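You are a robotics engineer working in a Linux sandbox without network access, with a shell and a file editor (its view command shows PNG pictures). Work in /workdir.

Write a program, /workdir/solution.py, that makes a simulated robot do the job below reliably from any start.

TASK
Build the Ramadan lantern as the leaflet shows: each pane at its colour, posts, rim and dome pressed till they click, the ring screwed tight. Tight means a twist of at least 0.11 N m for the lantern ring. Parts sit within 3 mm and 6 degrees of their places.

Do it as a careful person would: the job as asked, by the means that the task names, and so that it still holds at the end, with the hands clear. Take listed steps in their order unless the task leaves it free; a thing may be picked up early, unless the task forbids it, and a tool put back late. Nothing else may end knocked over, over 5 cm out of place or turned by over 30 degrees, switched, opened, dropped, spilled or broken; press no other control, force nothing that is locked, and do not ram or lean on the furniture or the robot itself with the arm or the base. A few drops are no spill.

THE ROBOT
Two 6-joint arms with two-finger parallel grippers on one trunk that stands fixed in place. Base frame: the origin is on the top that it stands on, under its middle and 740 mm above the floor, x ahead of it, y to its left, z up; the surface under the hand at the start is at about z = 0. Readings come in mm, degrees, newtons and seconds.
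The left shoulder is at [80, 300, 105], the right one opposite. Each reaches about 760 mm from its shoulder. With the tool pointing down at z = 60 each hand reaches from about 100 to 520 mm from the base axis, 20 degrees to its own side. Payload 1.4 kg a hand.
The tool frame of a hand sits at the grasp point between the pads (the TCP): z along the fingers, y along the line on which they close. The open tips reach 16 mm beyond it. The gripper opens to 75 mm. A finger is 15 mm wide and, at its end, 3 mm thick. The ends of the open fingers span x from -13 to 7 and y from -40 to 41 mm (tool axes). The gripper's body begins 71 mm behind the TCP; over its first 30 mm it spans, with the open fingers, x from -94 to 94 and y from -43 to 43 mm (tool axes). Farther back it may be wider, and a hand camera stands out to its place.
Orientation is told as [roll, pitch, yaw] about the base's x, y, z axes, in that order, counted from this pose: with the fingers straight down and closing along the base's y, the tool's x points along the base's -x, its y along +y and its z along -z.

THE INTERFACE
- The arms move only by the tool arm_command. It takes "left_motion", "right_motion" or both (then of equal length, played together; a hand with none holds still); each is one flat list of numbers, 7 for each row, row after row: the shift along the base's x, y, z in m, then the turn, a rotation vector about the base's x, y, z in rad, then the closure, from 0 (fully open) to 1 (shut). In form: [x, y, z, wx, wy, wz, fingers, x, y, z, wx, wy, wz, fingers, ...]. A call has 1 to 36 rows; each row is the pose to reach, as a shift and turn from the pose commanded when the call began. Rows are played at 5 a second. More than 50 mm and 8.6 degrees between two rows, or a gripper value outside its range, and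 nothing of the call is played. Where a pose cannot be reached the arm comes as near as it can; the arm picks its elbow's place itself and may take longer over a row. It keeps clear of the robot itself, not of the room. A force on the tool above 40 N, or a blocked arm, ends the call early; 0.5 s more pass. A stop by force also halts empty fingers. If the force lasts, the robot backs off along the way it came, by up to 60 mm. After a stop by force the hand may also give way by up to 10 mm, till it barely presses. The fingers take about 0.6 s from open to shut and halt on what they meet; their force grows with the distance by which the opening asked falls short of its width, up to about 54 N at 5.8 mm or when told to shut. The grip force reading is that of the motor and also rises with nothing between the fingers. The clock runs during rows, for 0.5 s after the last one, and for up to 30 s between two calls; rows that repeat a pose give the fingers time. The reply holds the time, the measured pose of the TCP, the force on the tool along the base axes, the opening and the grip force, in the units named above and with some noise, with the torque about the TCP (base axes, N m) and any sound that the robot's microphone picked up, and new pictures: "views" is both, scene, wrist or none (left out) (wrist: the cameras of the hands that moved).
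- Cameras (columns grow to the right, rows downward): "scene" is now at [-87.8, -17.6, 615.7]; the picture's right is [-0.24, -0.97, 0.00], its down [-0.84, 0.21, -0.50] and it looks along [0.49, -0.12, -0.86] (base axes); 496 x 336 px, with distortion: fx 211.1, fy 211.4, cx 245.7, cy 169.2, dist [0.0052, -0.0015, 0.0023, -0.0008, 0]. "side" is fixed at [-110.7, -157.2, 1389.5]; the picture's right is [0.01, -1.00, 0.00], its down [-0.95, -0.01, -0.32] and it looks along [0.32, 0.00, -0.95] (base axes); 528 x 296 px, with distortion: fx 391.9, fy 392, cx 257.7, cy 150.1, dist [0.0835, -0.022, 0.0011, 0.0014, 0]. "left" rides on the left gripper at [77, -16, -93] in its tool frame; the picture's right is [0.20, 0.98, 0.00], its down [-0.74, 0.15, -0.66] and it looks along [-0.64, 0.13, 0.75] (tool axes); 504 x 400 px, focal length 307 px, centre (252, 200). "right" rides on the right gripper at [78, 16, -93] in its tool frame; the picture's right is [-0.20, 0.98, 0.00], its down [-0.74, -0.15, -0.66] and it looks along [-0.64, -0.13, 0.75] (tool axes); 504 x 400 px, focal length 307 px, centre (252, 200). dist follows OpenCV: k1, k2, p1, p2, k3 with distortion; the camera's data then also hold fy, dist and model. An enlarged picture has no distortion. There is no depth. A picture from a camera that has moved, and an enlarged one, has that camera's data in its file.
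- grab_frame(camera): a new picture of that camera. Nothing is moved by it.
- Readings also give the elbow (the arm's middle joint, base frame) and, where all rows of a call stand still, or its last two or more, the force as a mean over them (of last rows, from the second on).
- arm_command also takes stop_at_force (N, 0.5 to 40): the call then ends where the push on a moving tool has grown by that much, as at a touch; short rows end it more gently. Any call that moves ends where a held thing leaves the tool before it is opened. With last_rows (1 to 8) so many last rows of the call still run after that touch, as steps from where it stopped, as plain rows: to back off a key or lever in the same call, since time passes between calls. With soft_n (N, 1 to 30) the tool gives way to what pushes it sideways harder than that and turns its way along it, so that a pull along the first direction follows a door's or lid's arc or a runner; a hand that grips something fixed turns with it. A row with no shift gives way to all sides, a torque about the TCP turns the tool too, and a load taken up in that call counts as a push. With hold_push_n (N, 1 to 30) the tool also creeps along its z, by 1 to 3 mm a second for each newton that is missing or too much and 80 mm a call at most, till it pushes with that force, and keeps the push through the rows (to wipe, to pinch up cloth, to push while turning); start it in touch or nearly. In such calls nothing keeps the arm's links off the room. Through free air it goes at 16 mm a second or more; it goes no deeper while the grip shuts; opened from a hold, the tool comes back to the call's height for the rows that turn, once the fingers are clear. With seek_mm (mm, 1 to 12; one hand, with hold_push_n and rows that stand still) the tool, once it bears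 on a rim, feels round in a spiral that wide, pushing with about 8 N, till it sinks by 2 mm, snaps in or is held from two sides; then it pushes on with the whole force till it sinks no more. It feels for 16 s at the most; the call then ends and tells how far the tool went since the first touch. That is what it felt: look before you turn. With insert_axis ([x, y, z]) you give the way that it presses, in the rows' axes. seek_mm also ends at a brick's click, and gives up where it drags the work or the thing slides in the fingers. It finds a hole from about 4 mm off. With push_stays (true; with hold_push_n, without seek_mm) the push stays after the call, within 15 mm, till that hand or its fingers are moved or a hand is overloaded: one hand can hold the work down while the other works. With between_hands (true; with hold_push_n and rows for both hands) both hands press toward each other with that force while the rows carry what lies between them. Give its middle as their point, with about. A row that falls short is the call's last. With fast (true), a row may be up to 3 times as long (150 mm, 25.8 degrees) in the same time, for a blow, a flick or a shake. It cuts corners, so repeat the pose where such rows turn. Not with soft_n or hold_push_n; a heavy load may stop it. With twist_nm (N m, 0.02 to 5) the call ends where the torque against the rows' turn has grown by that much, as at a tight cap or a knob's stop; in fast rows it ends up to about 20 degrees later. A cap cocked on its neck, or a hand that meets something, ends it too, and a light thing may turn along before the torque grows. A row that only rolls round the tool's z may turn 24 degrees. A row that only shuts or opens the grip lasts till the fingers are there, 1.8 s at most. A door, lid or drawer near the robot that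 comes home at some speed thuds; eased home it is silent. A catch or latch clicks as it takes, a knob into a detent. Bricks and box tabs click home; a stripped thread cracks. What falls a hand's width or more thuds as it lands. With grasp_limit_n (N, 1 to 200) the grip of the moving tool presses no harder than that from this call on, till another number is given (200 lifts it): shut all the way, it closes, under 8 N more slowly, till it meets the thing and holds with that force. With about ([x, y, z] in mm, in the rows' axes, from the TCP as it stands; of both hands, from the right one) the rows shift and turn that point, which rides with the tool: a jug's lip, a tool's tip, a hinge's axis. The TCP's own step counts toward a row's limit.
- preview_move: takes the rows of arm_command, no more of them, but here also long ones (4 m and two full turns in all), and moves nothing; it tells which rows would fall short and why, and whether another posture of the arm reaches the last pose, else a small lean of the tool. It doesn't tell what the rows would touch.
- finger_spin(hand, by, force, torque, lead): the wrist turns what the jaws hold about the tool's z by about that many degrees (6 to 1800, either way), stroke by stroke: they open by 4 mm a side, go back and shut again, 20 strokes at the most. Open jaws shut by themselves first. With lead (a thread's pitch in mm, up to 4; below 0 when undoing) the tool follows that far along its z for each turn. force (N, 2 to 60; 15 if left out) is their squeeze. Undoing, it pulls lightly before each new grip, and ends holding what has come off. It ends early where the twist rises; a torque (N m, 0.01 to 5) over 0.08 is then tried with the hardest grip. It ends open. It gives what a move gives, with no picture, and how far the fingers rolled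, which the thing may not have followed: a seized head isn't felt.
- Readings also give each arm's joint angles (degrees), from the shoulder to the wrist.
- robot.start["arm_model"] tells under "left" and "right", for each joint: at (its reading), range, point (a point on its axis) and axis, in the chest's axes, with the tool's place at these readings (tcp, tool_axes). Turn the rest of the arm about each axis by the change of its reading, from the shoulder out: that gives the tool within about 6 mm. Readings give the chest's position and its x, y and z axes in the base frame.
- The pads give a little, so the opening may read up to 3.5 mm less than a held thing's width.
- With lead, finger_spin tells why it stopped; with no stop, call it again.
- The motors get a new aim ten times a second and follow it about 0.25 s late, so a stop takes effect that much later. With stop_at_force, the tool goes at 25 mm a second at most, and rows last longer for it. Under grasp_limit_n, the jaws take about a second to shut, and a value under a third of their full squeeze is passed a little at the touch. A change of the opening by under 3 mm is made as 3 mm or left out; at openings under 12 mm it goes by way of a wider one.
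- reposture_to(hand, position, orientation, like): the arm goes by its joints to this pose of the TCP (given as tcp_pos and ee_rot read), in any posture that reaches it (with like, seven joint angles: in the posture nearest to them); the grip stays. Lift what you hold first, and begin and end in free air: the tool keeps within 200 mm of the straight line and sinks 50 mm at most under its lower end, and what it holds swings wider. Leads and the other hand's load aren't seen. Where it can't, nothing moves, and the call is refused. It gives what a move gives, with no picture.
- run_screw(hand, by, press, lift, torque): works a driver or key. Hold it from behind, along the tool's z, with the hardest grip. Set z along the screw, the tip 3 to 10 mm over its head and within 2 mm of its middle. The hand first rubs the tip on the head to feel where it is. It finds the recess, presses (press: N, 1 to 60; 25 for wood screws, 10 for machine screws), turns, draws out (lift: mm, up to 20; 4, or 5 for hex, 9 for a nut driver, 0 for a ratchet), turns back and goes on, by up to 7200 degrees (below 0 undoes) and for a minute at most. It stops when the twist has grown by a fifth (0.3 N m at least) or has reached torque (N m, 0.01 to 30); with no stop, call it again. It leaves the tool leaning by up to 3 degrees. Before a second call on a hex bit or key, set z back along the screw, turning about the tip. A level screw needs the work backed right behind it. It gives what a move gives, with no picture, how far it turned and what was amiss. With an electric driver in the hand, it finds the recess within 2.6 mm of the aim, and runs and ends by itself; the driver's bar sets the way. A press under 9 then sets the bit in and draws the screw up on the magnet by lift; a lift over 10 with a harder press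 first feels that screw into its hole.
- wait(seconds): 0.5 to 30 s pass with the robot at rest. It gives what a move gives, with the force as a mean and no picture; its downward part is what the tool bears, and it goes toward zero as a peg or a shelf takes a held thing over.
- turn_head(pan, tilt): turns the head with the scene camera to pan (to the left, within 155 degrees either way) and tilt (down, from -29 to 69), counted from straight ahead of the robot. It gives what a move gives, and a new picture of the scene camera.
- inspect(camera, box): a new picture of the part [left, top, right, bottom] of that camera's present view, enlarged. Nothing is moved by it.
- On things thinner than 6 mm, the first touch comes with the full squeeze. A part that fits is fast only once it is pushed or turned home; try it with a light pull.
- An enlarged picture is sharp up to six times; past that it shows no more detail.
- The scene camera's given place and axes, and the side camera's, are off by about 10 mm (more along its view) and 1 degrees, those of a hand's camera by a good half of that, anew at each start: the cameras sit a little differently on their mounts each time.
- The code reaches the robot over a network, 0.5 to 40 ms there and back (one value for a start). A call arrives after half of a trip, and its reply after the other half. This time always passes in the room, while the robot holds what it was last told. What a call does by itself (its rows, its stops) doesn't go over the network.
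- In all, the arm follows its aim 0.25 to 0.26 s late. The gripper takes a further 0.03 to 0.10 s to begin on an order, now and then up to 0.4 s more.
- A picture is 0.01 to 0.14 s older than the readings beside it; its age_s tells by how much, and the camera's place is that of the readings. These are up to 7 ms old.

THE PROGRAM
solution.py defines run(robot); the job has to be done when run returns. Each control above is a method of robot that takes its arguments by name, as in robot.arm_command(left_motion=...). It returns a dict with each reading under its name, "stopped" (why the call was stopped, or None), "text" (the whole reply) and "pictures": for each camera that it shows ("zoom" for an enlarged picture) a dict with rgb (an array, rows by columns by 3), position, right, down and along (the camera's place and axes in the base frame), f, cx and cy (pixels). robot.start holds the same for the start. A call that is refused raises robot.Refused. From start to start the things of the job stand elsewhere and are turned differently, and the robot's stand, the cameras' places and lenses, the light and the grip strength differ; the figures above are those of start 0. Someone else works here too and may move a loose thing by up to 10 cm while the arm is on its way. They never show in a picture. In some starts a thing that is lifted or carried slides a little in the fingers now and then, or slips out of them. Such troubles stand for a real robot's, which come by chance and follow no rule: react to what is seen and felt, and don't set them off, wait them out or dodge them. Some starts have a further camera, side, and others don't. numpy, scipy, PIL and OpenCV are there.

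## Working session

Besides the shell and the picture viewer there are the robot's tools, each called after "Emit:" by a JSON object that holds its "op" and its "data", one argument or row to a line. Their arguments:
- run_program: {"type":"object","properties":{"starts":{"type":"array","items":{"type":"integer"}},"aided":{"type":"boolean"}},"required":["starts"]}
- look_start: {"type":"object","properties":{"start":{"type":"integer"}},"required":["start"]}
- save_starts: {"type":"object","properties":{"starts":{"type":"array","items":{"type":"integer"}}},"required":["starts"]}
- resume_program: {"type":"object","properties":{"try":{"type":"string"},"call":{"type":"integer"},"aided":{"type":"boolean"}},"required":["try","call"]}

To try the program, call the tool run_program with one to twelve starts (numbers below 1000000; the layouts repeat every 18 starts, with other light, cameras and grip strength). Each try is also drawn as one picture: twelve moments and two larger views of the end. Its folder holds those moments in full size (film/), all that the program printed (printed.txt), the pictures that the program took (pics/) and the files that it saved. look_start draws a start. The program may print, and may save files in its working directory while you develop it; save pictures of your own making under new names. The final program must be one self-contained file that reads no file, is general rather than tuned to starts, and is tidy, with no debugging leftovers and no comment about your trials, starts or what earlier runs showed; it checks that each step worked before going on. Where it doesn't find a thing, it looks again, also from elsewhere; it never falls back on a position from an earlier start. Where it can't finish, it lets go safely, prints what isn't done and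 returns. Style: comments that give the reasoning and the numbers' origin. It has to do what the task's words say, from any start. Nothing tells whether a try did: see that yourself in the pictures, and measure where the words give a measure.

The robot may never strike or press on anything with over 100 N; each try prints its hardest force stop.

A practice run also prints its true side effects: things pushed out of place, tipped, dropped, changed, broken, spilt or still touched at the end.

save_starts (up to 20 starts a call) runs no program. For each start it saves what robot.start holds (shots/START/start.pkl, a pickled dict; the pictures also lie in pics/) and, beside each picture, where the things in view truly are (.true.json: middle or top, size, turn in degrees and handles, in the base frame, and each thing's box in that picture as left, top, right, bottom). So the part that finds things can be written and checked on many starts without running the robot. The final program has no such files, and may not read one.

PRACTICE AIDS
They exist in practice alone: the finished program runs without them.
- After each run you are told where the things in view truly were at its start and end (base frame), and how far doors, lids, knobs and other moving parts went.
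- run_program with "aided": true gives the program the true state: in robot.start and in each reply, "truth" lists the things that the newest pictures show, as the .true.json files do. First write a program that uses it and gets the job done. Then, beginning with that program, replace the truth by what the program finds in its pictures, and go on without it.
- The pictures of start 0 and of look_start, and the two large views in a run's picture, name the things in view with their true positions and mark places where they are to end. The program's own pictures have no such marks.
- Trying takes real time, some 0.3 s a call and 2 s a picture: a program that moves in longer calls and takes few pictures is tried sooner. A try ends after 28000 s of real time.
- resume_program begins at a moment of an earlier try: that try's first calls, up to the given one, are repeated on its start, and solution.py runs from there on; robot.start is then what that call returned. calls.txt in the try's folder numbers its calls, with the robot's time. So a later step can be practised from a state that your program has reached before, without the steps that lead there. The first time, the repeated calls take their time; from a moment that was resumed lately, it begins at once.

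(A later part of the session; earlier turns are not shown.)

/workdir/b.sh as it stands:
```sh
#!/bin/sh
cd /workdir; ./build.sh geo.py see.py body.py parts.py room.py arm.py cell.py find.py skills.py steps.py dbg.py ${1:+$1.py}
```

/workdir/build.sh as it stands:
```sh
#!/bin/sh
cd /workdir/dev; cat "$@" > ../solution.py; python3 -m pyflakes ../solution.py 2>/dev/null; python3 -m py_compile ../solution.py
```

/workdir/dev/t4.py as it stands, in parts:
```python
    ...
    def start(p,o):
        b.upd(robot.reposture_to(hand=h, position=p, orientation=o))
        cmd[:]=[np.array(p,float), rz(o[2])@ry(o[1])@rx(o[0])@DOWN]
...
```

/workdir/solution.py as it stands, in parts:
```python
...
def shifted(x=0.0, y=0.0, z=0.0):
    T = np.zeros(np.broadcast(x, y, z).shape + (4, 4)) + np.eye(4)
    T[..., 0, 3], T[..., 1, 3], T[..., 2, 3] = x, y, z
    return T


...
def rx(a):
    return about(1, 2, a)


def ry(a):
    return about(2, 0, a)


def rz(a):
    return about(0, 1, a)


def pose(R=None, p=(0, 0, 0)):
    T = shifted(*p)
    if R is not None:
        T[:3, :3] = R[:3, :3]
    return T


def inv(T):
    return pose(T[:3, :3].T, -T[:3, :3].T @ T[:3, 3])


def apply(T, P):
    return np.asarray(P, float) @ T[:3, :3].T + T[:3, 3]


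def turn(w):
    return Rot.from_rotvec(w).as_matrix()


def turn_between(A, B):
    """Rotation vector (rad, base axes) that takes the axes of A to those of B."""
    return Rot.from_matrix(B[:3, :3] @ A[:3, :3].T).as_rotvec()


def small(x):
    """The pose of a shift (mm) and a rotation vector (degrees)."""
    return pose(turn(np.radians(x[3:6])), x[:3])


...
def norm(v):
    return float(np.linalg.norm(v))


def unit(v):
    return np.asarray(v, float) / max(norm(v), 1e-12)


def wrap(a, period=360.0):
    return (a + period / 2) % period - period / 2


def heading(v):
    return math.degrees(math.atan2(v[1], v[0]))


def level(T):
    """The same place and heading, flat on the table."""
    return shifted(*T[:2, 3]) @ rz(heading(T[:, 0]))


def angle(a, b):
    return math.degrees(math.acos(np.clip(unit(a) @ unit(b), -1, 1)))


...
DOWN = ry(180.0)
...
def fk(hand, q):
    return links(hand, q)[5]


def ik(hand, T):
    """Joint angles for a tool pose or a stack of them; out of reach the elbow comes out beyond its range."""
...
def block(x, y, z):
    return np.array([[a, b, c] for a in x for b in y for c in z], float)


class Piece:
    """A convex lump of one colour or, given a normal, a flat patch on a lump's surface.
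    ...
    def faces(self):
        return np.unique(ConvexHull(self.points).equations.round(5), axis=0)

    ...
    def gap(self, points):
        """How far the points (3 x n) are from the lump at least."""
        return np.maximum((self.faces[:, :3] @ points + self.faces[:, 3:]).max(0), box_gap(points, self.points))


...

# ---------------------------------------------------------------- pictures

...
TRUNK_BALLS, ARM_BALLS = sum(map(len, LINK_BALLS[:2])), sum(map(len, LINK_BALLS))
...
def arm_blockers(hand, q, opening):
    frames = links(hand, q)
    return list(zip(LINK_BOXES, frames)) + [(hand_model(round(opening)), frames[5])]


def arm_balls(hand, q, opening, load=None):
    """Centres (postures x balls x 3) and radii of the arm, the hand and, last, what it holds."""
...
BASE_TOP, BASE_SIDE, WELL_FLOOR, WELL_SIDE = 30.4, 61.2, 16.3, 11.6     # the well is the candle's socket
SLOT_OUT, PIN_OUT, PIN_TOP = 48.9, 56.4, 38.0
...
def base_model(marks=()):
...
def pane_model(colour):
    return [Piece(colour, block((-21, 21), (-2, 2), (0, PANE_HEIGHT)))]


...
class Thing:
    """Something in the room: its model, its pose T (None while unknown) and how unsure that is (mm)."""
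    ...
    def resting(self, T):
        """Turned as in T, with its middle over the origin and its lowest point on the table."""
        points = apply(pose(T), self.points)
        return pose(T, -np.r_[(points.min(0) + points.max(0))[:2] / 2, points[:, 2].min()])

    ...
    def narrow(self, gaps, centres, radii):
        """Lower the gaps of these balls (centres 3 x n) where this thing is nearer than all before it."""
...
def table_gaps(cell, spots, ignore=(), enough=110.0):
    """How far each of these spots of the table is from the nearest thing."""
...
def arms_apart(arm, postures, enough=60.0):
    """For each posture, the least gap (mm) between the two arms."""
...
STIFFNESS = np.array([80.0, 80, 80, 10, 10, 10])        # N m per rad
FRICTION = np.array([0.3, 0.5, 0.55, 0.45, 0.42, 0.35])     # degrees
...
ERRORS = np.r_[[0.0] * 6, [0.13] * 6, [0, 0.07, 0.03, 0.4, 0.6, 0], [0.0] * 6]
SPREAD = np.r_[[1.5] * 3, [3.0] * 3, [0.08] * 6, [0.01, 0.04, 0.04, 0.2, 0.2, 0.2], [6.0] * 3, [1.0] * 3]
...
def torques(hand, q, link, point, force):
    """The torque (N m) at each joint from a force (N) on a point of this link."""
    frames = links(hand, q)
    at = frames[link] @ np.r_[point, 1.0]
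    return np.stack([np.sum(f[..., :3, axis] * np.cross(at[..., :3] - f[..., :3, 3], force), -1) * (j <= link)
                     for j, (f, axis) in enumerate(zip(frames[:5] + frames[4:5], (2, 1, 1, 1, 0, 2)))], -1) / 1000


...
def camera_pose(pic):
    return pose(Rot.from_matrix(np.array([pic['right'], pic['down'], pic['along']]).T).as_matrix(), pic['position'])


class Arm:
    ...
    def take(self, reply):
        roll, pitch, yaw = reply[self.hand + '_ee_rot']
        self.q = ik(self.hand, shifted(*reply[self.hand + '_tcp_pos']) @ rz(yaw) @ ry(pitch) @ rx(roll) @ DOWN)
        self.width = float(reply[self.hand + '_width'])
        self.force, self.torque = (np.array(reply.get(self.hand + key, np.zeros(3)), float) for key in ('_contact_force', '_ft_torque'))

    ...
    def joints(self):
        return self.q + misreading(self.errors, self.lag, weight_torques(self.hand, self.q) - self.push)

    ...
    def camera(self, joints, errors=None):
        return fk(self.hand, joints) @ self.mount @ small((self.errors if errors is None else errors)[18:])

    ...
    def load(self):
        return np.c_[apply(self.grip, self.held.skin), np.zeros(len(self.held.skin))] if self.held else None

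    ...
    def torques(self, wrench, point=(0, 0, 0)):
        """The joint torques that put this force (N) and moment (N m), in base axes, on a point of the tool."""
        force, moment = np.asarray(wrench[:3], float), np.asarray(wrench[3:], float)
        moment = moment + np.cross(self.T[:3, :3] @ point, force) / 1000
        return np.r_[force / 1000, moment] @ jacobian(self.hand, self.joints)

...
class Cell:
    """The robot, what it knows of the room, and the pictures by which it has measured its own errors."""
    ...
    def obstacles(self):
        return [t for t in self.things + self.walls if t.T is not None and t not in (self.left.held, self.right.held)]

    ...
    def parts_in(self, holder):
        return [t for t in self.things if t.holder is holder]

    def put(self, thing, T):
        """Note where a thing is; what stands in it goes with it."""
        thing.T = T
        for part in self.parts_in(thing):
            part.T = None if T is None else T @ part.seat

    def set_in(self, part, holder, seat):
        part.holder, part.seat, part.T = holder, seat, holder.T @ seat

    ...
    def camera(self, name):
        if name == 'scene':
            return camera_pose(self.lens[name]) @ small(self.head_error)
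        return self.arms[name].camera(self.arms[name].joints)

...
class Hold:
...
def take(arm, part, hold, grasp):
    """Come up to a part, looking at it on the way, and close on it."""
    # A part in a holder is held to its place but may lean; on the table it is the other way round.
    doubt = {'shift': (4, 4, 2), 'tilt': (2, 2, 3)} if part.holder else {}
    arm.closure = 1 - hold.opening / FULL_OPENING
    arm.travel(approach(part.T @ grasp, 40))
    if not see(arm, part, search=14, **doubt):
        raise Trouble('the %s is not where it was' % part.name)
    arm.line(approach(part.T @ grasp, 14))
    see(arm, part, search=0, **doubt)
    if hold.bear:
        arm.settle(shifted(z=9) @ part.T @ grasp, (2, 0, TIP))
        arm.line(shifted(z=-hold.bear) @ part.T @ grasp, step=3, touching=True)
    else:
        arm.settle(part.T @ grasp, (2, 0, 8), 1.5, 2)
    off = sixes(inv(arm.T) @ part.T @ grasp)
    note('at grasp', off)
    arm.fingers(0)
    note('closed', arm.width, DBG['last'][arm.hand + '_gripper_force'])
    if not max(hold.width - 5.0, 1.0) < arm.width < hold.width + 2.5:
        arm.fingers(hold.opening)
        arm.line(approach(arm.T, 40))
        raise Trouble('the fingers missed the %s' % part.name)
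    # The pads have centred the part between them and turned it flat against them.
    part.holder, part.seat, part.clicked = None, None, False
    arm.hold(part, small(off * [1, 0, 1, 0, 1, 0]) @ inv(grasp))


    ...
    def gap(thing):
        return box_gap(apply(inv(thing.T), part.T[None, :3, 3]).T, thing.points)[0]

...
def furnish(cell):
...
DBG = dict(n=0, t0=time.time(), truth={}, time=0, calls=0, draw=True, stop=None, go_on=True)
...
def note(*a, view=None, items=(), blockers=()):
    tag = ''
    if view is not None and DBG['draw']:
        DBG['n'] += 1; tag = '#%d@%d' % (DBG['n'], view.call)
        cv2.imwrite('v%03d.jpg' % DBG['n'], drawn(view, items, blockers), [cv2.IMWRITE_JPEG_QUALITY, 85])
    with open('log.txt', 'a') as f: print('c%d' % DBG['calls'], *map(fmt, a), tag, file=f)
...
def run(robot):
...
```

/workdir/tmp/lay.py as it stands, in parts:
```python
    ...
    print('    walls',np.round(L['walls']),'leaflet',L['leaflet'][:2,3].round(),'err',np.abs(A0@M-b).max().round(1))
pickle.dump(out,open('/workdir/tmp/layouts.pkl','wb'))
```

```bash
cd /workdir && cat > dev/sim.py <<'E'
# Offline stand-in for the robot: kinematic arms with friction, flat-shaded pictures, crude contacts.
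# usage: sim.py layout [seed] [key=value ...]
import sys, os, pickle, time
sys.path.insert(0, '/workdir')
src = open(os.environ.get('SOL', '/workdir/solution.py')).read()
exec(compile(src, 'solution.py', 'exec'))
RGB = dict(gold=(190, 137, 50), brass=(170, 122, 45), wood=(175, 127, 77), red=(190, 52, 45), green=(55, 135, 62), blue=(62, 92, 190), teal=(65, 128, 117),
           wax=(200, 177, 145), white=(235, 225, 205), paper=(185, 167, 146), gap=(40, 35, 30), bore=(25, 25, 22), dark=(38, 36, 34), wall=(160, 138, 115), table=(146, 140, 133), arm=(170, 165, 160))
def polys(q):
    if not hasattr(q, '_p'):
        if q.normal is not None: fs = [(q.normal, q.points + 0.15 * q.normal)]
        else: fs = [(e[:3], q.points[np.abs(q.points @ e[:3] + e[3]) < 0.02]) for e in np.unique(q.faces.round(3), axis=0)] if False else [(e[:3], q.points[np.abs(q.points @ e[:3] + e[3]) < 0.03]) for e in q.faces]
        q._p = []
        for n, P in fs:
            if len(P) < 3: continue
            a = unit(P[0] - P.mean(0)); b = np.cross(n, a); q._p.append((n, P[np.argsort(np.arctan2((P - P.mean(0)) @ b, (P - P.mean(0)) @ a))]))
    return q._p
def render(T, f, c, size, items, rng):
    S = 2; W, H = size[0] * S, size[1] * S; f = f * S; c = (np.array(c) + 0.5) * S - 0.5
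    zb = np.zeros((H, W), np.float32); im = np.zeros((H, W, 3), np.uint8); back = inv(T)
    gx, gy = ((np.arange(W) - c[0]) / f).astype(np.float32), ((np.arange(H) - c[1]) / f).astype(np.float32)
    light = back[:3, :3] @ unit((-0.4, 0.2, 1))
    for model, M in items:
        M = back @ M
        for q in model:
            P = apply(M, q.points)
            if P[:, 2].max() < 10: continue
            if P[:, 2].min() > 10:
                uv = c + f * P[:, :2] / P[:, 2:]
                if (uv.max(0) < 0).any() or uv[:, 0].min() > W or uv[:, 1].min() > H: continue
            name = (q.colour or 'arm').split()[0]
            for n, P in polys(q):
                n, P = M[:3, :3] @ n, apply(M, P); d = n @ P[0]
                if d > -1e-3: continue
                if P[:, 2].min() < 10:
                    out = []
                    for a, b in zip(P, np.roll(P, -1, 0)):
                        if a[2] >= 10: out.append(a)
                        if (a[2] >= 10) != (b[2] >= 10): out.append(a + (b - a) * (10 - a[2]) / (b[2] - a[2]))
                    if len(out) < 3: continue
                    P = np.array(out)
                uv = c + f * P[:, :2] / P[:, 2:]
                lo, hi = np.clip(np.floor(uv.min(0)), 0, (W, H)).astype(int), np.clip(np.ceil(uv.max(0)) + 1, 0, (W, H)).astype(int)
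                if (hi <= lo).any(): continue
                ring = np.roll(uv, -1, 0) - uv; sgn = np.sign(np.sum(uv[:, 0] * ring[:, 1] - uv[:, 1] * ring[:, 0])); ring = (ring * sgn).astype(np.float32)
                px, py = np.arange(lo[0], hi[0], dtype=np.float32), np.arange(lo[1], hi[1], dtype=np.float32)[:, None]
                m = np.ones((len(py), len(px)), bool)
                for p, e in zip(uv.astype(np.float32), ring): m &= e[0] * (py - p[1]) >= e[1] * (px - p[0]) - 1e-2
                iz = (np.float32(n[0] / d) * gx[lo[0]:hi[0]] + np.float32(n[2] / d)) + np.float32(n[1] / d) * gy[lo[1]:hi[1], None]
                z = zb[lo[1]:hi[1], lo[0]:hi[0]]; m &= iz > z; z[m] = iz[m]
                im[lo[1]:hi[1], lo[0]:hi[0]][m] = np.clip(np.array(RGB[name]) * (1 if name in ('table', 'wall', 'paper') else 0.68 + 0.35 * max(n @ light, -0.3)), 0, 255)
    im = cv2.resize(im, tuple(size), interpolation=cv2.INTER_AREA)
    return np.clip(im + rng.normal(0, 1.5, im.shape), 0, 255).astype(np.uint8)
class Refused(Exception): pass
class Robot:
    Refused = Refused
    def __init__(s, layout, seed, opt):
        s.rng = rng = np.random.default_rng(seed); s.opt = opt; L = pickle.load(open('/workdir/tmp/layouts.pkl', 'rb'))[layout]
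        s.start = st = pickle.load(open(f'/workdir/shots/{layout}/start.pkl', 'rb')); st.pop('truth', None); st['text'] = ''
        s.w = w = Cell(s); furnish(w); s.t = 0.0; s.head = camera_pose(st['pictures']['scene']); s.head_err = small(rng.normal(0, [5, 5, 9, .5, .5, .5]))
        s.marks = ('blue', 'red', 'green') * 2; w.base.model = base_model(s.marks); w.floor = 0
        for p, c in zip(w.parts_in(w.racks[0]), ('red', 'red', 'green', 'green', 'blue', 'blue')): p.model = pane_model(c); p.name = c + ' pane'
        for t in w.things:
            if t.name in L: w.put(t, L[t.name].copy())
        a, b, c = L['walls']; w.walls = [Thing('wall', [Piece('wall', block((0, 400), (-1500, 1500), (0, 1500)))], rz(h) @ shifted(d)) for h, d in ((0, a), (90, b), (-90, -c))]
        s.table = [Piece('table', block((-300, 900), (-1000, 1000), (-20, 0)))]
        for arm in w.arms.values():
            arm.errors = ERRORS + SPREAD * rng.normal(0, 0.6, 24) * np.r_[[1] * 6, [0.3] * 12, [1] * 6]; arm.slack = 0; arm.cmd = arm.aim; arm.free = arm.q.copy(); arm.F = 0; arm.Mz = 0
        s.snapped, s.screw, s.hit, s.moved, s.grabs, s.slip = set(), None, {}, False, 0, None
    def say(s, *a):
        if 'note' in globals(): note('SIM', *a)
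        print('   SIM %.0f' % s.t, *a)
    def seats(s, p):
        w = s.w
        if p.step is set_pane: return [rz(60 * k + 30) @ shifted(SLOT_OUT, 0, WELL_FLOOR) @ rz(90) for k in range(6)], BASE_TOP - WELL_FLOOR, (4, 2)
        if p.step is set_post: return [rz(60 * k) @ shifted(PIN_OUT, 0, BASE_TOP) for k in range(6)], 7.6, (2, 2)
        return [p.place], dict(candle=10, rim=8, dome=10, crown=21.5, ring=9.5)[p.name], (2.2, 2.2)
    def support(s, p):
        """How deep the held part is in what carries it."""
        w = s.w; depth = -apply(p.T, p.points)[:, 2].min(); p.at = None
        if p in w.parts:
            seats, entry, tol = s.seats(p)
            for seat in seats:
                off = (inv(w.base.T @ seat) @ p.T)[:3, 3]
                if norm(off[:2]) < 12 and off[2] > -12:
                    if abs(off[0]) < tol[0] and abs(off[1]) < tol[1]: p.inside = True
                    elif off[2] > entry: p.inside = False
                    if getattr(p, 'inside', False):
                        p.at = seat; depth = max(depth, -off[2] + (s.screw[0] if p.name == 'ring' and s.screw else 6.5 if p.name == 'ring' else 1.0 * (p.clicks and p not in s.snapped)))
                    else: depth = max(depth, entry - off[2] - (2.2 if p.step is set_pane else 0))
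        return depth
    def step(s, arm, T, reply):
        w = s.w; cmd = ik(arm.hand, T) + [0, 0.3, 0.5, 0.2, 0, 0]; old = arm.free
        arm.free = np.clip(arm.free, cmd - FRICTION, cmd + FRICTION); arm.lag = np.clip(arm.lag + (arm.free - old) / np.maximum(arm.errors[6:12], 0.03), -1, 1)
        arm.q, arm.F, arm.Mz, p = arm.free, 0, 0, arm.held
        if p is None: return
        before = p.T
        if p not in w.parts:
            if p is w.base or not s.opt.get('static'): w.put(p, level(arm.T @ arm.grip))
            return
        p.T = arm.T @ arm.grip; depth = s.support(p)
        if depth > 0 or (p.name == 'ring' and s.screw):
            give = np.degrees(arm.torques(np.r_[Z, 0, 0, 0], arm.grip[:3, 3]) / STIFFNESS); c = (fk(arm.hand, arm.joints + give * 0.1) @ arm.grip - p.T)[2, 3] * 10
            arm.F = depth / c; arm.q = arm.free + give * arm.F; p.T = arm.T @ arm.grip
            if p.at is not None and p.clicks and p not in s.snapped and arm.F > dict(post=7, rim=15, dome=24)[p.name]: s.snapped.add(p); reply['heard'] = 'snap'
        if p.name == 'ring' and p.at is not None:
            yaw = heading(p.T[:, 0]); turned = -wrap(yaw - heading(before[:, 0]))
            if s.screw: s.screw[0] -= turned / 360; arm.Mz = max(0, -s.screw[0]) * 360 * 0.016
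            elif arm.F > 1.5 and turned > 2: s.screw = [s.opt.get('thread', 6.5)]
            if s.screw: p.T = shifted(*apply(w.base.T, p.at[:3, 3] + Z * max(s.screw[0], 0))) @ rz(yaw)
    def close(s, arm, want, reply):
        w = s.w
        if arm.held and want > arm.width + 1:
            p, arm.held = arm.held, None
            if p in w.parts:
                if getattr(p, 'at', None) is not None:
                    rel = inv(w.base.T @ p.at) @ p.T; yaw = heading(rel[:, 0]); yaw -= wrap(yaw, 360 / len(p.alike)) * (len(p.alike) < 10 and p.name != 'ring')
                    if p.step is set_pane and s.marks[int(round((heading(p.at[:, 3]) - 30) / 60)) % 6] not in p.name: s.say('WRONG COLOUR')
                    w.set_in(p, w.base, p.at @ shifted(z=max(s.screw[0], 0) if p.name == 'ring' and s.screw else 0) @ rz(yaw))
                else: s.fall(p)
        if arm.held: return
        if want < arm.width - 0.5:
            back = inv(arm.T); best = None
            pad = np.array([(x, y, z) for x, z in ((6.5, 15.5), (2, 15), (-4, 15), (2, 12), (2, 8), (5, 3), (-8, 6)) for y in np.arange(-arm.width / 2, arm.width / 2, 0.2)])
            for t in w.parts + [w.base]:
                if t.T is None or norm(t.T[:3, 3] - arm.T[:3, 3]) > 130: continue
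                P = apply(inv(t.T) @ arm.T, pad).T; ins = np.min([q.gap(P) for q in t.lumps], 0) < 0.05
                if t is w.base: ins &= np.hypot(P[0], P[1]) > WELL_SIDE
                if ins.any(): best = (t, pad[ins, 1].min(), pad[ins, 1].max()); break
            if best and best[2] - best[1] > want:
                t, lo, hi = best
                if t.holder in w.racks and arm.T[2, 3] < 75: t = t.holder
                arm.width = max(hi - lo - 0.8, 1.8); arm.held = t; arm.grip = (np.eye(4) if t.name == 'ring' and s.screw else shifted(y=-(lo + hi) / 2)) @ back @ t.T; t.holder = None; s.grabs += 1
                if t.name in str(s.opt.get('drop', '')).replace('_', ' ') and t in w.parts: s.slip = ['drop', s.t + s.rng.uniform(2, 5)]; s.opt.pop('drop')
                elif s.rng.uniform() < s.opt.get('slide', 0) and t in w.parts and not s.screw: s.slip = ['slide', s.t + s.rng.uniform(1, 8)]
                return
        arm.width = want
    def fall(s, p):
        w = s.w; low = apply(p.T, p.points)[:, 2].min(); p.inside = False
        if low < 3:
            k = np.argmin([min(angle((R @ A)[2, :3], p.T[2, :3]) for A in p.alike) for R in p.rests]); up = min((p.rests[k] @ A for A in p.alike), key=lambda R: angle(R[2, :3], p.T[2, :3]))
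            yaw = turn_between(up, p.T); M = p.T[:3, :3] @ up[:3, :3].T; p.T = shifted(*apply(p.T, p.middle)[:2]) @ rz(heading(M[:, 0])) @ up; return
        rest = p.rests[s.rng.integers(len(p.rests))] if p.step not in (set_pane, set_post) else p.resting(rx(90)); at = apply(p.T, p.middle)
        for r in range(20, 400, 2):
            spot = np.r_[at[:2] + s.rng.normal(0, r / 2, 2), 0]
            if table_gaps(w, spot[None], [p])[0] > np.linalg.norm(apply(rest, p.points)[:, :2], axis=1).max() and spot[0] > 150: break
        p.T = shifted(*spot) @ rz(s.rng.uniform(0, 360)) @ rest; s.say('FELL', p.name, 'from %.0f' % low, spot.round(), rest[2, :3].round(1))
    def reply(s, **more):
        r = dict(time=s.t, stopped=None, text='', pictures={})
        for h, a in s.w.arms.items():
            T = fk(h, a.q); r[h + '_tcp_pos'] = T[:3, 3].round(1); r[h + '_ee_rot'] = Rot.from_matrix((T @ DOWN)[:3, :3]).as_euler('xyz', degrees=True).round(1)
            r[h + '_width'] = round(a.width, 1); r[h + '_contact_force'] = [0, 0, a.F]; r[h + '_ft_torque'] = [0, 0, a.Mz + 0.03]; r[h + '_gripper_force'] = 0
        return {**r, **more}
    def arm_command(s, left_motion=None, right_motion=None, twist_nm=None, **k):
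        w = s.w; arm = w.left if left_motion else w.right; rows = np.reshape(left_motion or right_motion, (-1, 7)); out = {}; start = arm.cmd
        if len(rows) > 36 or rows[:, 6].min() < 0 or rows[:, 6].max() > 1: raise Refused('rows')
        poses = [pose(turn(r[3:6]) @ start[:3, :3], start[:3, 3] + 1000 * r[:3]) for r in rows]
        for a, b in zip([start] + poses, poses):
            if norm((a - b)[:3, 3]) > 50 or np.degrees(norm(turn_between(a, b))) > 8.6: raise Refused('row too long')
        for i, (T, r) in enumerate(zip(poses, rows)):
            s.t += 0.2; arm.cmd = T; s.step(arm, T, out)
            want = 75 * (1 - r[6]); s.close(arm, want if len(rows) == 1 or want > arm.width else max(want, arm.width - 25), out)
            if s.slip and arm.held and s.t > s.slip[1] and getattr(arm.held, 'at', None) is None:
                if s.slip[0] == 'slide':
                    d = np.r_[s.rng.normal(0, 2), 0, abs(s.rng.normal(0, 2)), 0, s.rng.normal(0, 4), 0]; arm.grip = shifted(2, 0, 8) @ small(d) @ shifted(-2, 0, -8) @ arm.grip; s.say('SLID', d.round(1))
                else: p, arm.held, arm.width = arm.held, None, 0.0; s.fall(p); out['stopped'] = 'the held thing left the tool'
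                s.slip = None
            if arm.F > 40: out['stopped'] = 'force'
            if twist_nm and arm.Mz > twist_nm - 0.05: out['stopped'] = 'torque'
            if out.get('stopped'): arm.free = arm.q; arm.cmd = fk(arm.hand, arm.q); break
            if i % 2 == 0 or i == len(rows) - 1:
                centres, radii = arm_balls(arm.hand, arm.joints, arm.width, arm.load()); centres = centres[0].T.copy(); n = len(radii) - (len(arm.load()) if arm.held else 0)
                for t in w.obstacles():
                    if t is arm.held or t.holder and t.holder is arm.held: continue
                    g = np.full(len(radii), 0.0); t.narrow(g, centres, radii)
                    if arm.held and (t.holder is w.base or t is w.base or t in w.racks) and (getattr(arm.held, 'at', 0) is not None or t in w.racks or arm.held.T[2, 3] < 45): g = g[:n]
                    if g.min() < -1.5 and s.t > s.hit.get(t, -9) + 6 and not (t is w.base and arm.T[2, 3] < 60 and not w.parts_in(t)): s.hit[t] = s.t; s.say('HIT', arm.hand, t.name, '%.1f' % g.min(), 'ball', np.argmin(g), 'load' * int(np.argmin(g) >= n))
                if (centres[2, ARM_BALLS:n] - radii[ARM_BALLS:n]).min() < -1.5: s.say('HIT table')
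                if arms_apart(arm, arm.joints[None])[0] < -12: s.say('HIT other arm')
            name = str(s.opt.get('move', '')).replace('_', ' ')
            for t in w.things:
                if t.name == name and not s.moved and t.holder is None and not arm.held and 130 < norm(arm.T[:3, 3] - t.T[:3, 3]) < 190 and s.t > s.opt.get('after', 130):
                    for _ in range(99):
                        T2 = shifted(*s.rng.uniform(-70, 70, 2)) @ t.T
                        if table_gaps(w, T2[None, :3, 3] * (1, 1, 0), [t] + w.parts_in(t))[0] > t.radius + 5 and T2[0, 3] > 130 + t.radius: s.moved = True; s.say('MOVED', name, (T2 - t.T)[:2, 3].round()); w.put(t, T2); break
        s.t += 0.5
        return s.reply(**out)
    def picture(s, name, box):
        w = s.w; lens = s.start['pictures'][name]; H, W = lens['rgb'].shape[:2]; k = W / (box[2] - box[0]); size = (W, int(round(k * (box[3] - box[1]))))
        f, c = lens['f'] * k, ((lens['cx'] - box[0] + 0.5) * k - 0.5, (lens['cy'] - box[1] + 0.5) * k - 0.5)
        told = s.head if name == 'scene' else fk(name, w.arms[name].q) @ w.arms[name].mount; true = s.head @ s.head_err if name == 'scene' else w.camera(name)
        items = [(s.table, np.eye(4))] + [(t.model, t.T) for t in w.walls + w.things if t.name != 'mast'] + [b for a in w.arms.values() for b in arm_blockers(a.hand, a.joints, a.width)[-1 if a.hand == name else 0:]]
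        return dict(rgb=render(true, f, c, size, items, s.rng), position=told[:3, 3].round(2), right=told[:3, 0], down=told[:3, 1], along=told[:3, 2], f=f, cx=c[0], cy=c[1])
    def inspect(s, camera, box): return dict(text='', stopped=None, pictures={'zoom': s.picture(camera, box)})
    def turn_head(s, pan, tilt):
        s.head = shifted(-80, 0, 630) @ rz(pan) @ ry(90 + tilt) @ rz(-90); return s.reply(pictures={'scene': s.picture('scene', (0, 0, 496, 336))})
if __name__ == '__main__':
    layout, seed = int(sys.argv[1]), int(sys.argv[2]); opt = {}
    for a in sys.argv[3:]:
        k, v = a.split('='); opt[k] = float(v) if v.replace('.', '').isdigit() else v
    d = '/workdir/simruns/%d_%d' % (layout, seed); os.system('rm -rf %s; mkdir -p %s' % (d, d)); os.chdir(d); cv2.setNumThreads(1)
    robot = Robot(layout, seed, opt)
    if 'DBG' in globals(): DBG['draw'] = bool(opt.get('draw')); DBG['stop'] = opt.get('stop')
    if 'skip' in opt:       # begin with the first so many parts already built in
        _order = in_order
        def in_order(cell):
            parts = _order(cell); w = robot.w
            for p in parts[:int(opt['skip'])]:
                twin = w.things[cell.things.index(p)]; cell.set_in(p, cell.base, p.place); p.clicked = True
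                seat = inv(w.base.T) @ p.T; seat = min(robot.seats(twin)[0], key=lambda S: norm((S - seat)[:3, 3])); w.set_in(twin, w.base, seat)
            return parts[int(opt['skip']):]
    run(robot)
    w = robot.w; print('RESULT', layout, seed, 'in base:', len(w.parts_in(w.base)), 'snapped', len(robot.snapped), 'twist', robot.screw and round(-robot.screw[0] * 360 * 0.016, 2))
E
./b.sh; export OMP_NUM_THREADS=1 OPENBLAS_NUM_THREADS=1; time timeout 550 python3 dev/sim.py 0 1 draw=1 stop=pane; grep -v '^c[0-9]*    #' simruns/0_1/log.txt | cut -c1-170 | tail -n 70
```

```text
base: the left arm finds no free way
ENOUGH
real 44 sim 164 calls 144 arm 3 pics 4
RESULT 0 1 in base: 1 snapped 0 twist None
c92   TEXT [''] 
c92 drag [208.5 23.4 -0.5 1.3 -0.7 57.4] 3.72 1.00 -0.06 50.80 [0 0 0.] 
c93   TEXT [''] 
c94   TEXT [''] 
c95   TEXT [''] 
c96 see right base [207.1 24.4 -0.2 -0.1 0 57.7] [0.14 1.37 -0.22 -0.08 0.03 0.03] 1.00 384 #35@96
c97   TEXT [''] 
c98   TEXT [''] 
c99 see scene base [207.1 24.5 -0.1 -0 0.1 57.6] [0.05 -0.02 0.17 0.04 0.11 -0.07] 0.99 280 #36@99
c100   TEXT [''] 
c102 calib left [-39.2 4 92.5 83.2 -23 -26.7] 1.00 423 [207 24.5 57.7] #37@102
c102 TROUBLE base the left arm finds no free way route:787 < route:786 < route:786 < travel:940 < calibrate_arm:1137 < calibrate:1165 < set_base:1947 
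c102 ===== set_base base 1 125.10 
c103   TEXT [''] 
c104 see left base [207.1 24.6 -0.1 0 -0 57.7] [0.1 -0.01 -0.06 0.02 -0.01 -0.] 0.99 382 #38@104
c105 see scene base [207.1 24.6 -0.1 -0 -0 57.7] [-0 -0.07 -0.08 -0.04 -0.01 0.] 0.99 321 #39@105
c106 see scene candle [269.2 175.6 0 -0 0 27.] [-0.02 0.1 0.04 -0.01 0.01 0.34] 1.00 30 #40@106
c107 see scene rim [343.1 248.1 -0.6 0.1 -0.1 -0.1] [0.51 -0.12 -0.33 0.11 -0.08 -0.08] 0.99 139 #41@107
c108 see scene dome [259.9 -405.5 -0 0 -0.1 -30.7] [-0.1 0.11 -0.03 0.02 -0.08 0.02] 0.96 255 #42@108
c109 see scene crown [303.8 -291 0.1 -0 -0.1 -38.2] [-0.24 0.05 0.12 -0 -0.05 -0.28] 0.62 32 #43@109
c110 see scene ring [376.9 -480.3 12.9 -101.9 0.1 7.6] [0.18 0.45 0.04 0.06 -0.03 0.06] 0.95 210 #44@110
c110 site [207.1 24.6 0 0 0 58.1] [207.1 24.6 -0.1 0 -0 57.7] 
c110 ===== set_part candle 0 127.00 
c111 see scene base [207.1 24.6 -0.1 -0 -0 57.7] [-0.01 -0.07 -0.08 -0.04 -0 -0.] 0.99 321 #45@111
c112 see scene candle [269.2 175.6 0 -0 0 27.] [-0.03 0.08 0.04 -0.04 0.02 0.37] 1.00 30 #46@112
c113 see scene rim [343.1 248.1 -0.6 0.1 -0.1 -0.1] [0.51 -0.12 -0.33 0.12 -0.07 -0.09] 0.99 139 #47@113
c114 see scene dome [259.9 -405.5 -0 0 -0.1 -30.7] [-0.08 0.1 -0.05 0.02 -0.08 0.02] 0.95 255 #48@114
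c115 see scene crown [303.7 -291 0.1 0 -0.1 -38.2] [-0.26 0.05 0.14 0.01 -0.07 -0.36] 0.62 32 #49@115
c116 see scene ring [376.9 -480.3 12.8 -101.9 0 7.6] [0.2 0.49 0.02 0.06 -0.02 0.04] 0.95 208 #50@116
c116 grasp candle 51.51 left [2 0 52 180 0 180.] [-31.2 6.2 114.9 58.9 -0 -2.2] 
c117   TEXT [''] 
c118 see left candle [269 176 0.3 0 -0 29.9] [-0 0.5 0.3 0 -0 3.2] 1.00 117 #51@118
c118 grasp candle 51.56 left [2 0 52 180 0 180.] [-30.6 6.1 114.9 59 0 0.4] 
c119   TEXT [''] 
c120 see left candle [269 175.9 0.1 -0 -0 -30.4] [0.11 -0.07 -0.2 -0.01 -0.03 -0.27] 1.00 135 #52@120
c121   TEXT [''] 
c122 see left candle [269 176 0.1 -0 -0 -30.2] [-0.03 0.06 -0.04 0.01 0.01 0.26] 1.00 202 #53@122
c123   TEXT [''] 
c123 at grasp [-0.08 -0.07 0.1 0.03 -0.06 0.02] 
c124   TEXT [''] 
c124 closed 21.20 0 
c125   TEXT [''] 
c125 lifted 21.20 
c126   TEXT [''] 
c126 watch 66 87 [0.61 0.66 -0.43] 1.45 1.00 
c127   TEXT [''] 
c128 lantern [0.04 -0.11 -0.12] [-0.02 -0.06 0.] 1.00 338 
c129   far scene [-0.02 0.03 -0.08] 1.00 284 
c130   far right [-0.09 0.05 0.1] 0.95 332 
c130 held 0 [-0.16 0.03 0.19] [0.04 0.02 0.01] 0.99 151 rel [-0.7 0.4 51.3 -0 0 -120.2] 
c131   TEXT [''] 
c132 lantern [0 0.03 -0.02] [-0 0.01 -0.01] 0.98 388 
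c133   far scene [-0.13 0.04 0.14] 1.00 285 
c134   far right [-0.11 0.02 0.13] 1.00 412 
c134 held 0 [0.04 -0.01 -0.06] [-0.02 -0.07 -0.] 0.99 110 rel [-0.8 0.4 29.4 -0 -0.1 -120.1] 
c135   TEXT [''] 
c135 hover 0.87 [-0.03 0.64 -0.09 -0 -0.02 0.19] 
c136   TEXT [''] 
c136 peck [0 0.] 4.09 [0 0.6 -4.1 -0 -0 0.2] [0 0 0.] 
c137   TEXT [''] 
c137 lowered [-0.35 0.1 0.04 -0 -0.13 -0.12] [0 0 2.] 
c138   TEXT [''] 
c139   TEXT [''] 
c140 lantern [0.25 -0.01 -0.05] [-0 -0.07 0.02] 1.00 425 
c141   far scene [-0.37 0.04 0.15] 1.00 287 
c142   far right [-0.35 0.03 0.17] 1.00 451 
c142 held 0 [-0.11 0.26 -0.05] [0.11 0.03 -0.08] 0.99 162 rel [0 -0 16.3 0 0 -120.1] 
c142 LEFT candle [-0.01 0.05 0 0.04 0 -0.1] 0.99 162 
c143   TEXT [''] 
c144   TEXT [''] 
real	0m44.727s
user	0m44.125s
sys	0m0.580s
```

```bash
cd /workdir && wc -l dev/*.py && cat b.sh l.sh
```

```text
   180 dev/arm.py
    67 dev/body.py
   190 dev/cell.py
    86 dev/dbg.py
    32 dev/dv.py
   234 dev/find.py
   163 dev/geo.py
    65 dev/kin.py
    10 dev/main.py
    55 dev/makers.py
    66 dev/parts.py
   165 dev/room.py
   341 dev/see.py
   213 dev/sim.py
   323 dev/skills.py
   513 dev/steps.py
    29 dev/t1.py
    40 dev/t10.py
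    47 dev/t11.py
    16 dev/t12.py
    20 dev/t13.py
    18 dev/t14.py
    10 dev/t15.py
    15 dev/t16.py
    29 dev/t17.py
    25 dev/t18.py
    30 dev/t19.py
    33 dev/t2.py
    16 dev/t20.py
    14 dev/t21.py
    19 dev/t3.py
    44 dev/t4.py
    24 dev/t5.py
    11 dev/t6.py
    26 dev/t7.py
    13 dev/t8.py
    28 dev/t9.py
    24 dev/tcom.py
    52 dev/x0.py
    34 dev/x1.py
  3320 total
#!/bin/sh
cd /workdir; ./build.sh geo.py see.py body.py parts.py room.py arm.py cell.py find.py skills.py steps.py dbg.py ${1:+$1.py}
#!/bin/sh
d=$(ls -d /workdir/runs/* | tail -1); echo $d; grep -v '^c[0-9]*    #' $d/log.txt | tail -n ${1:-200}
```

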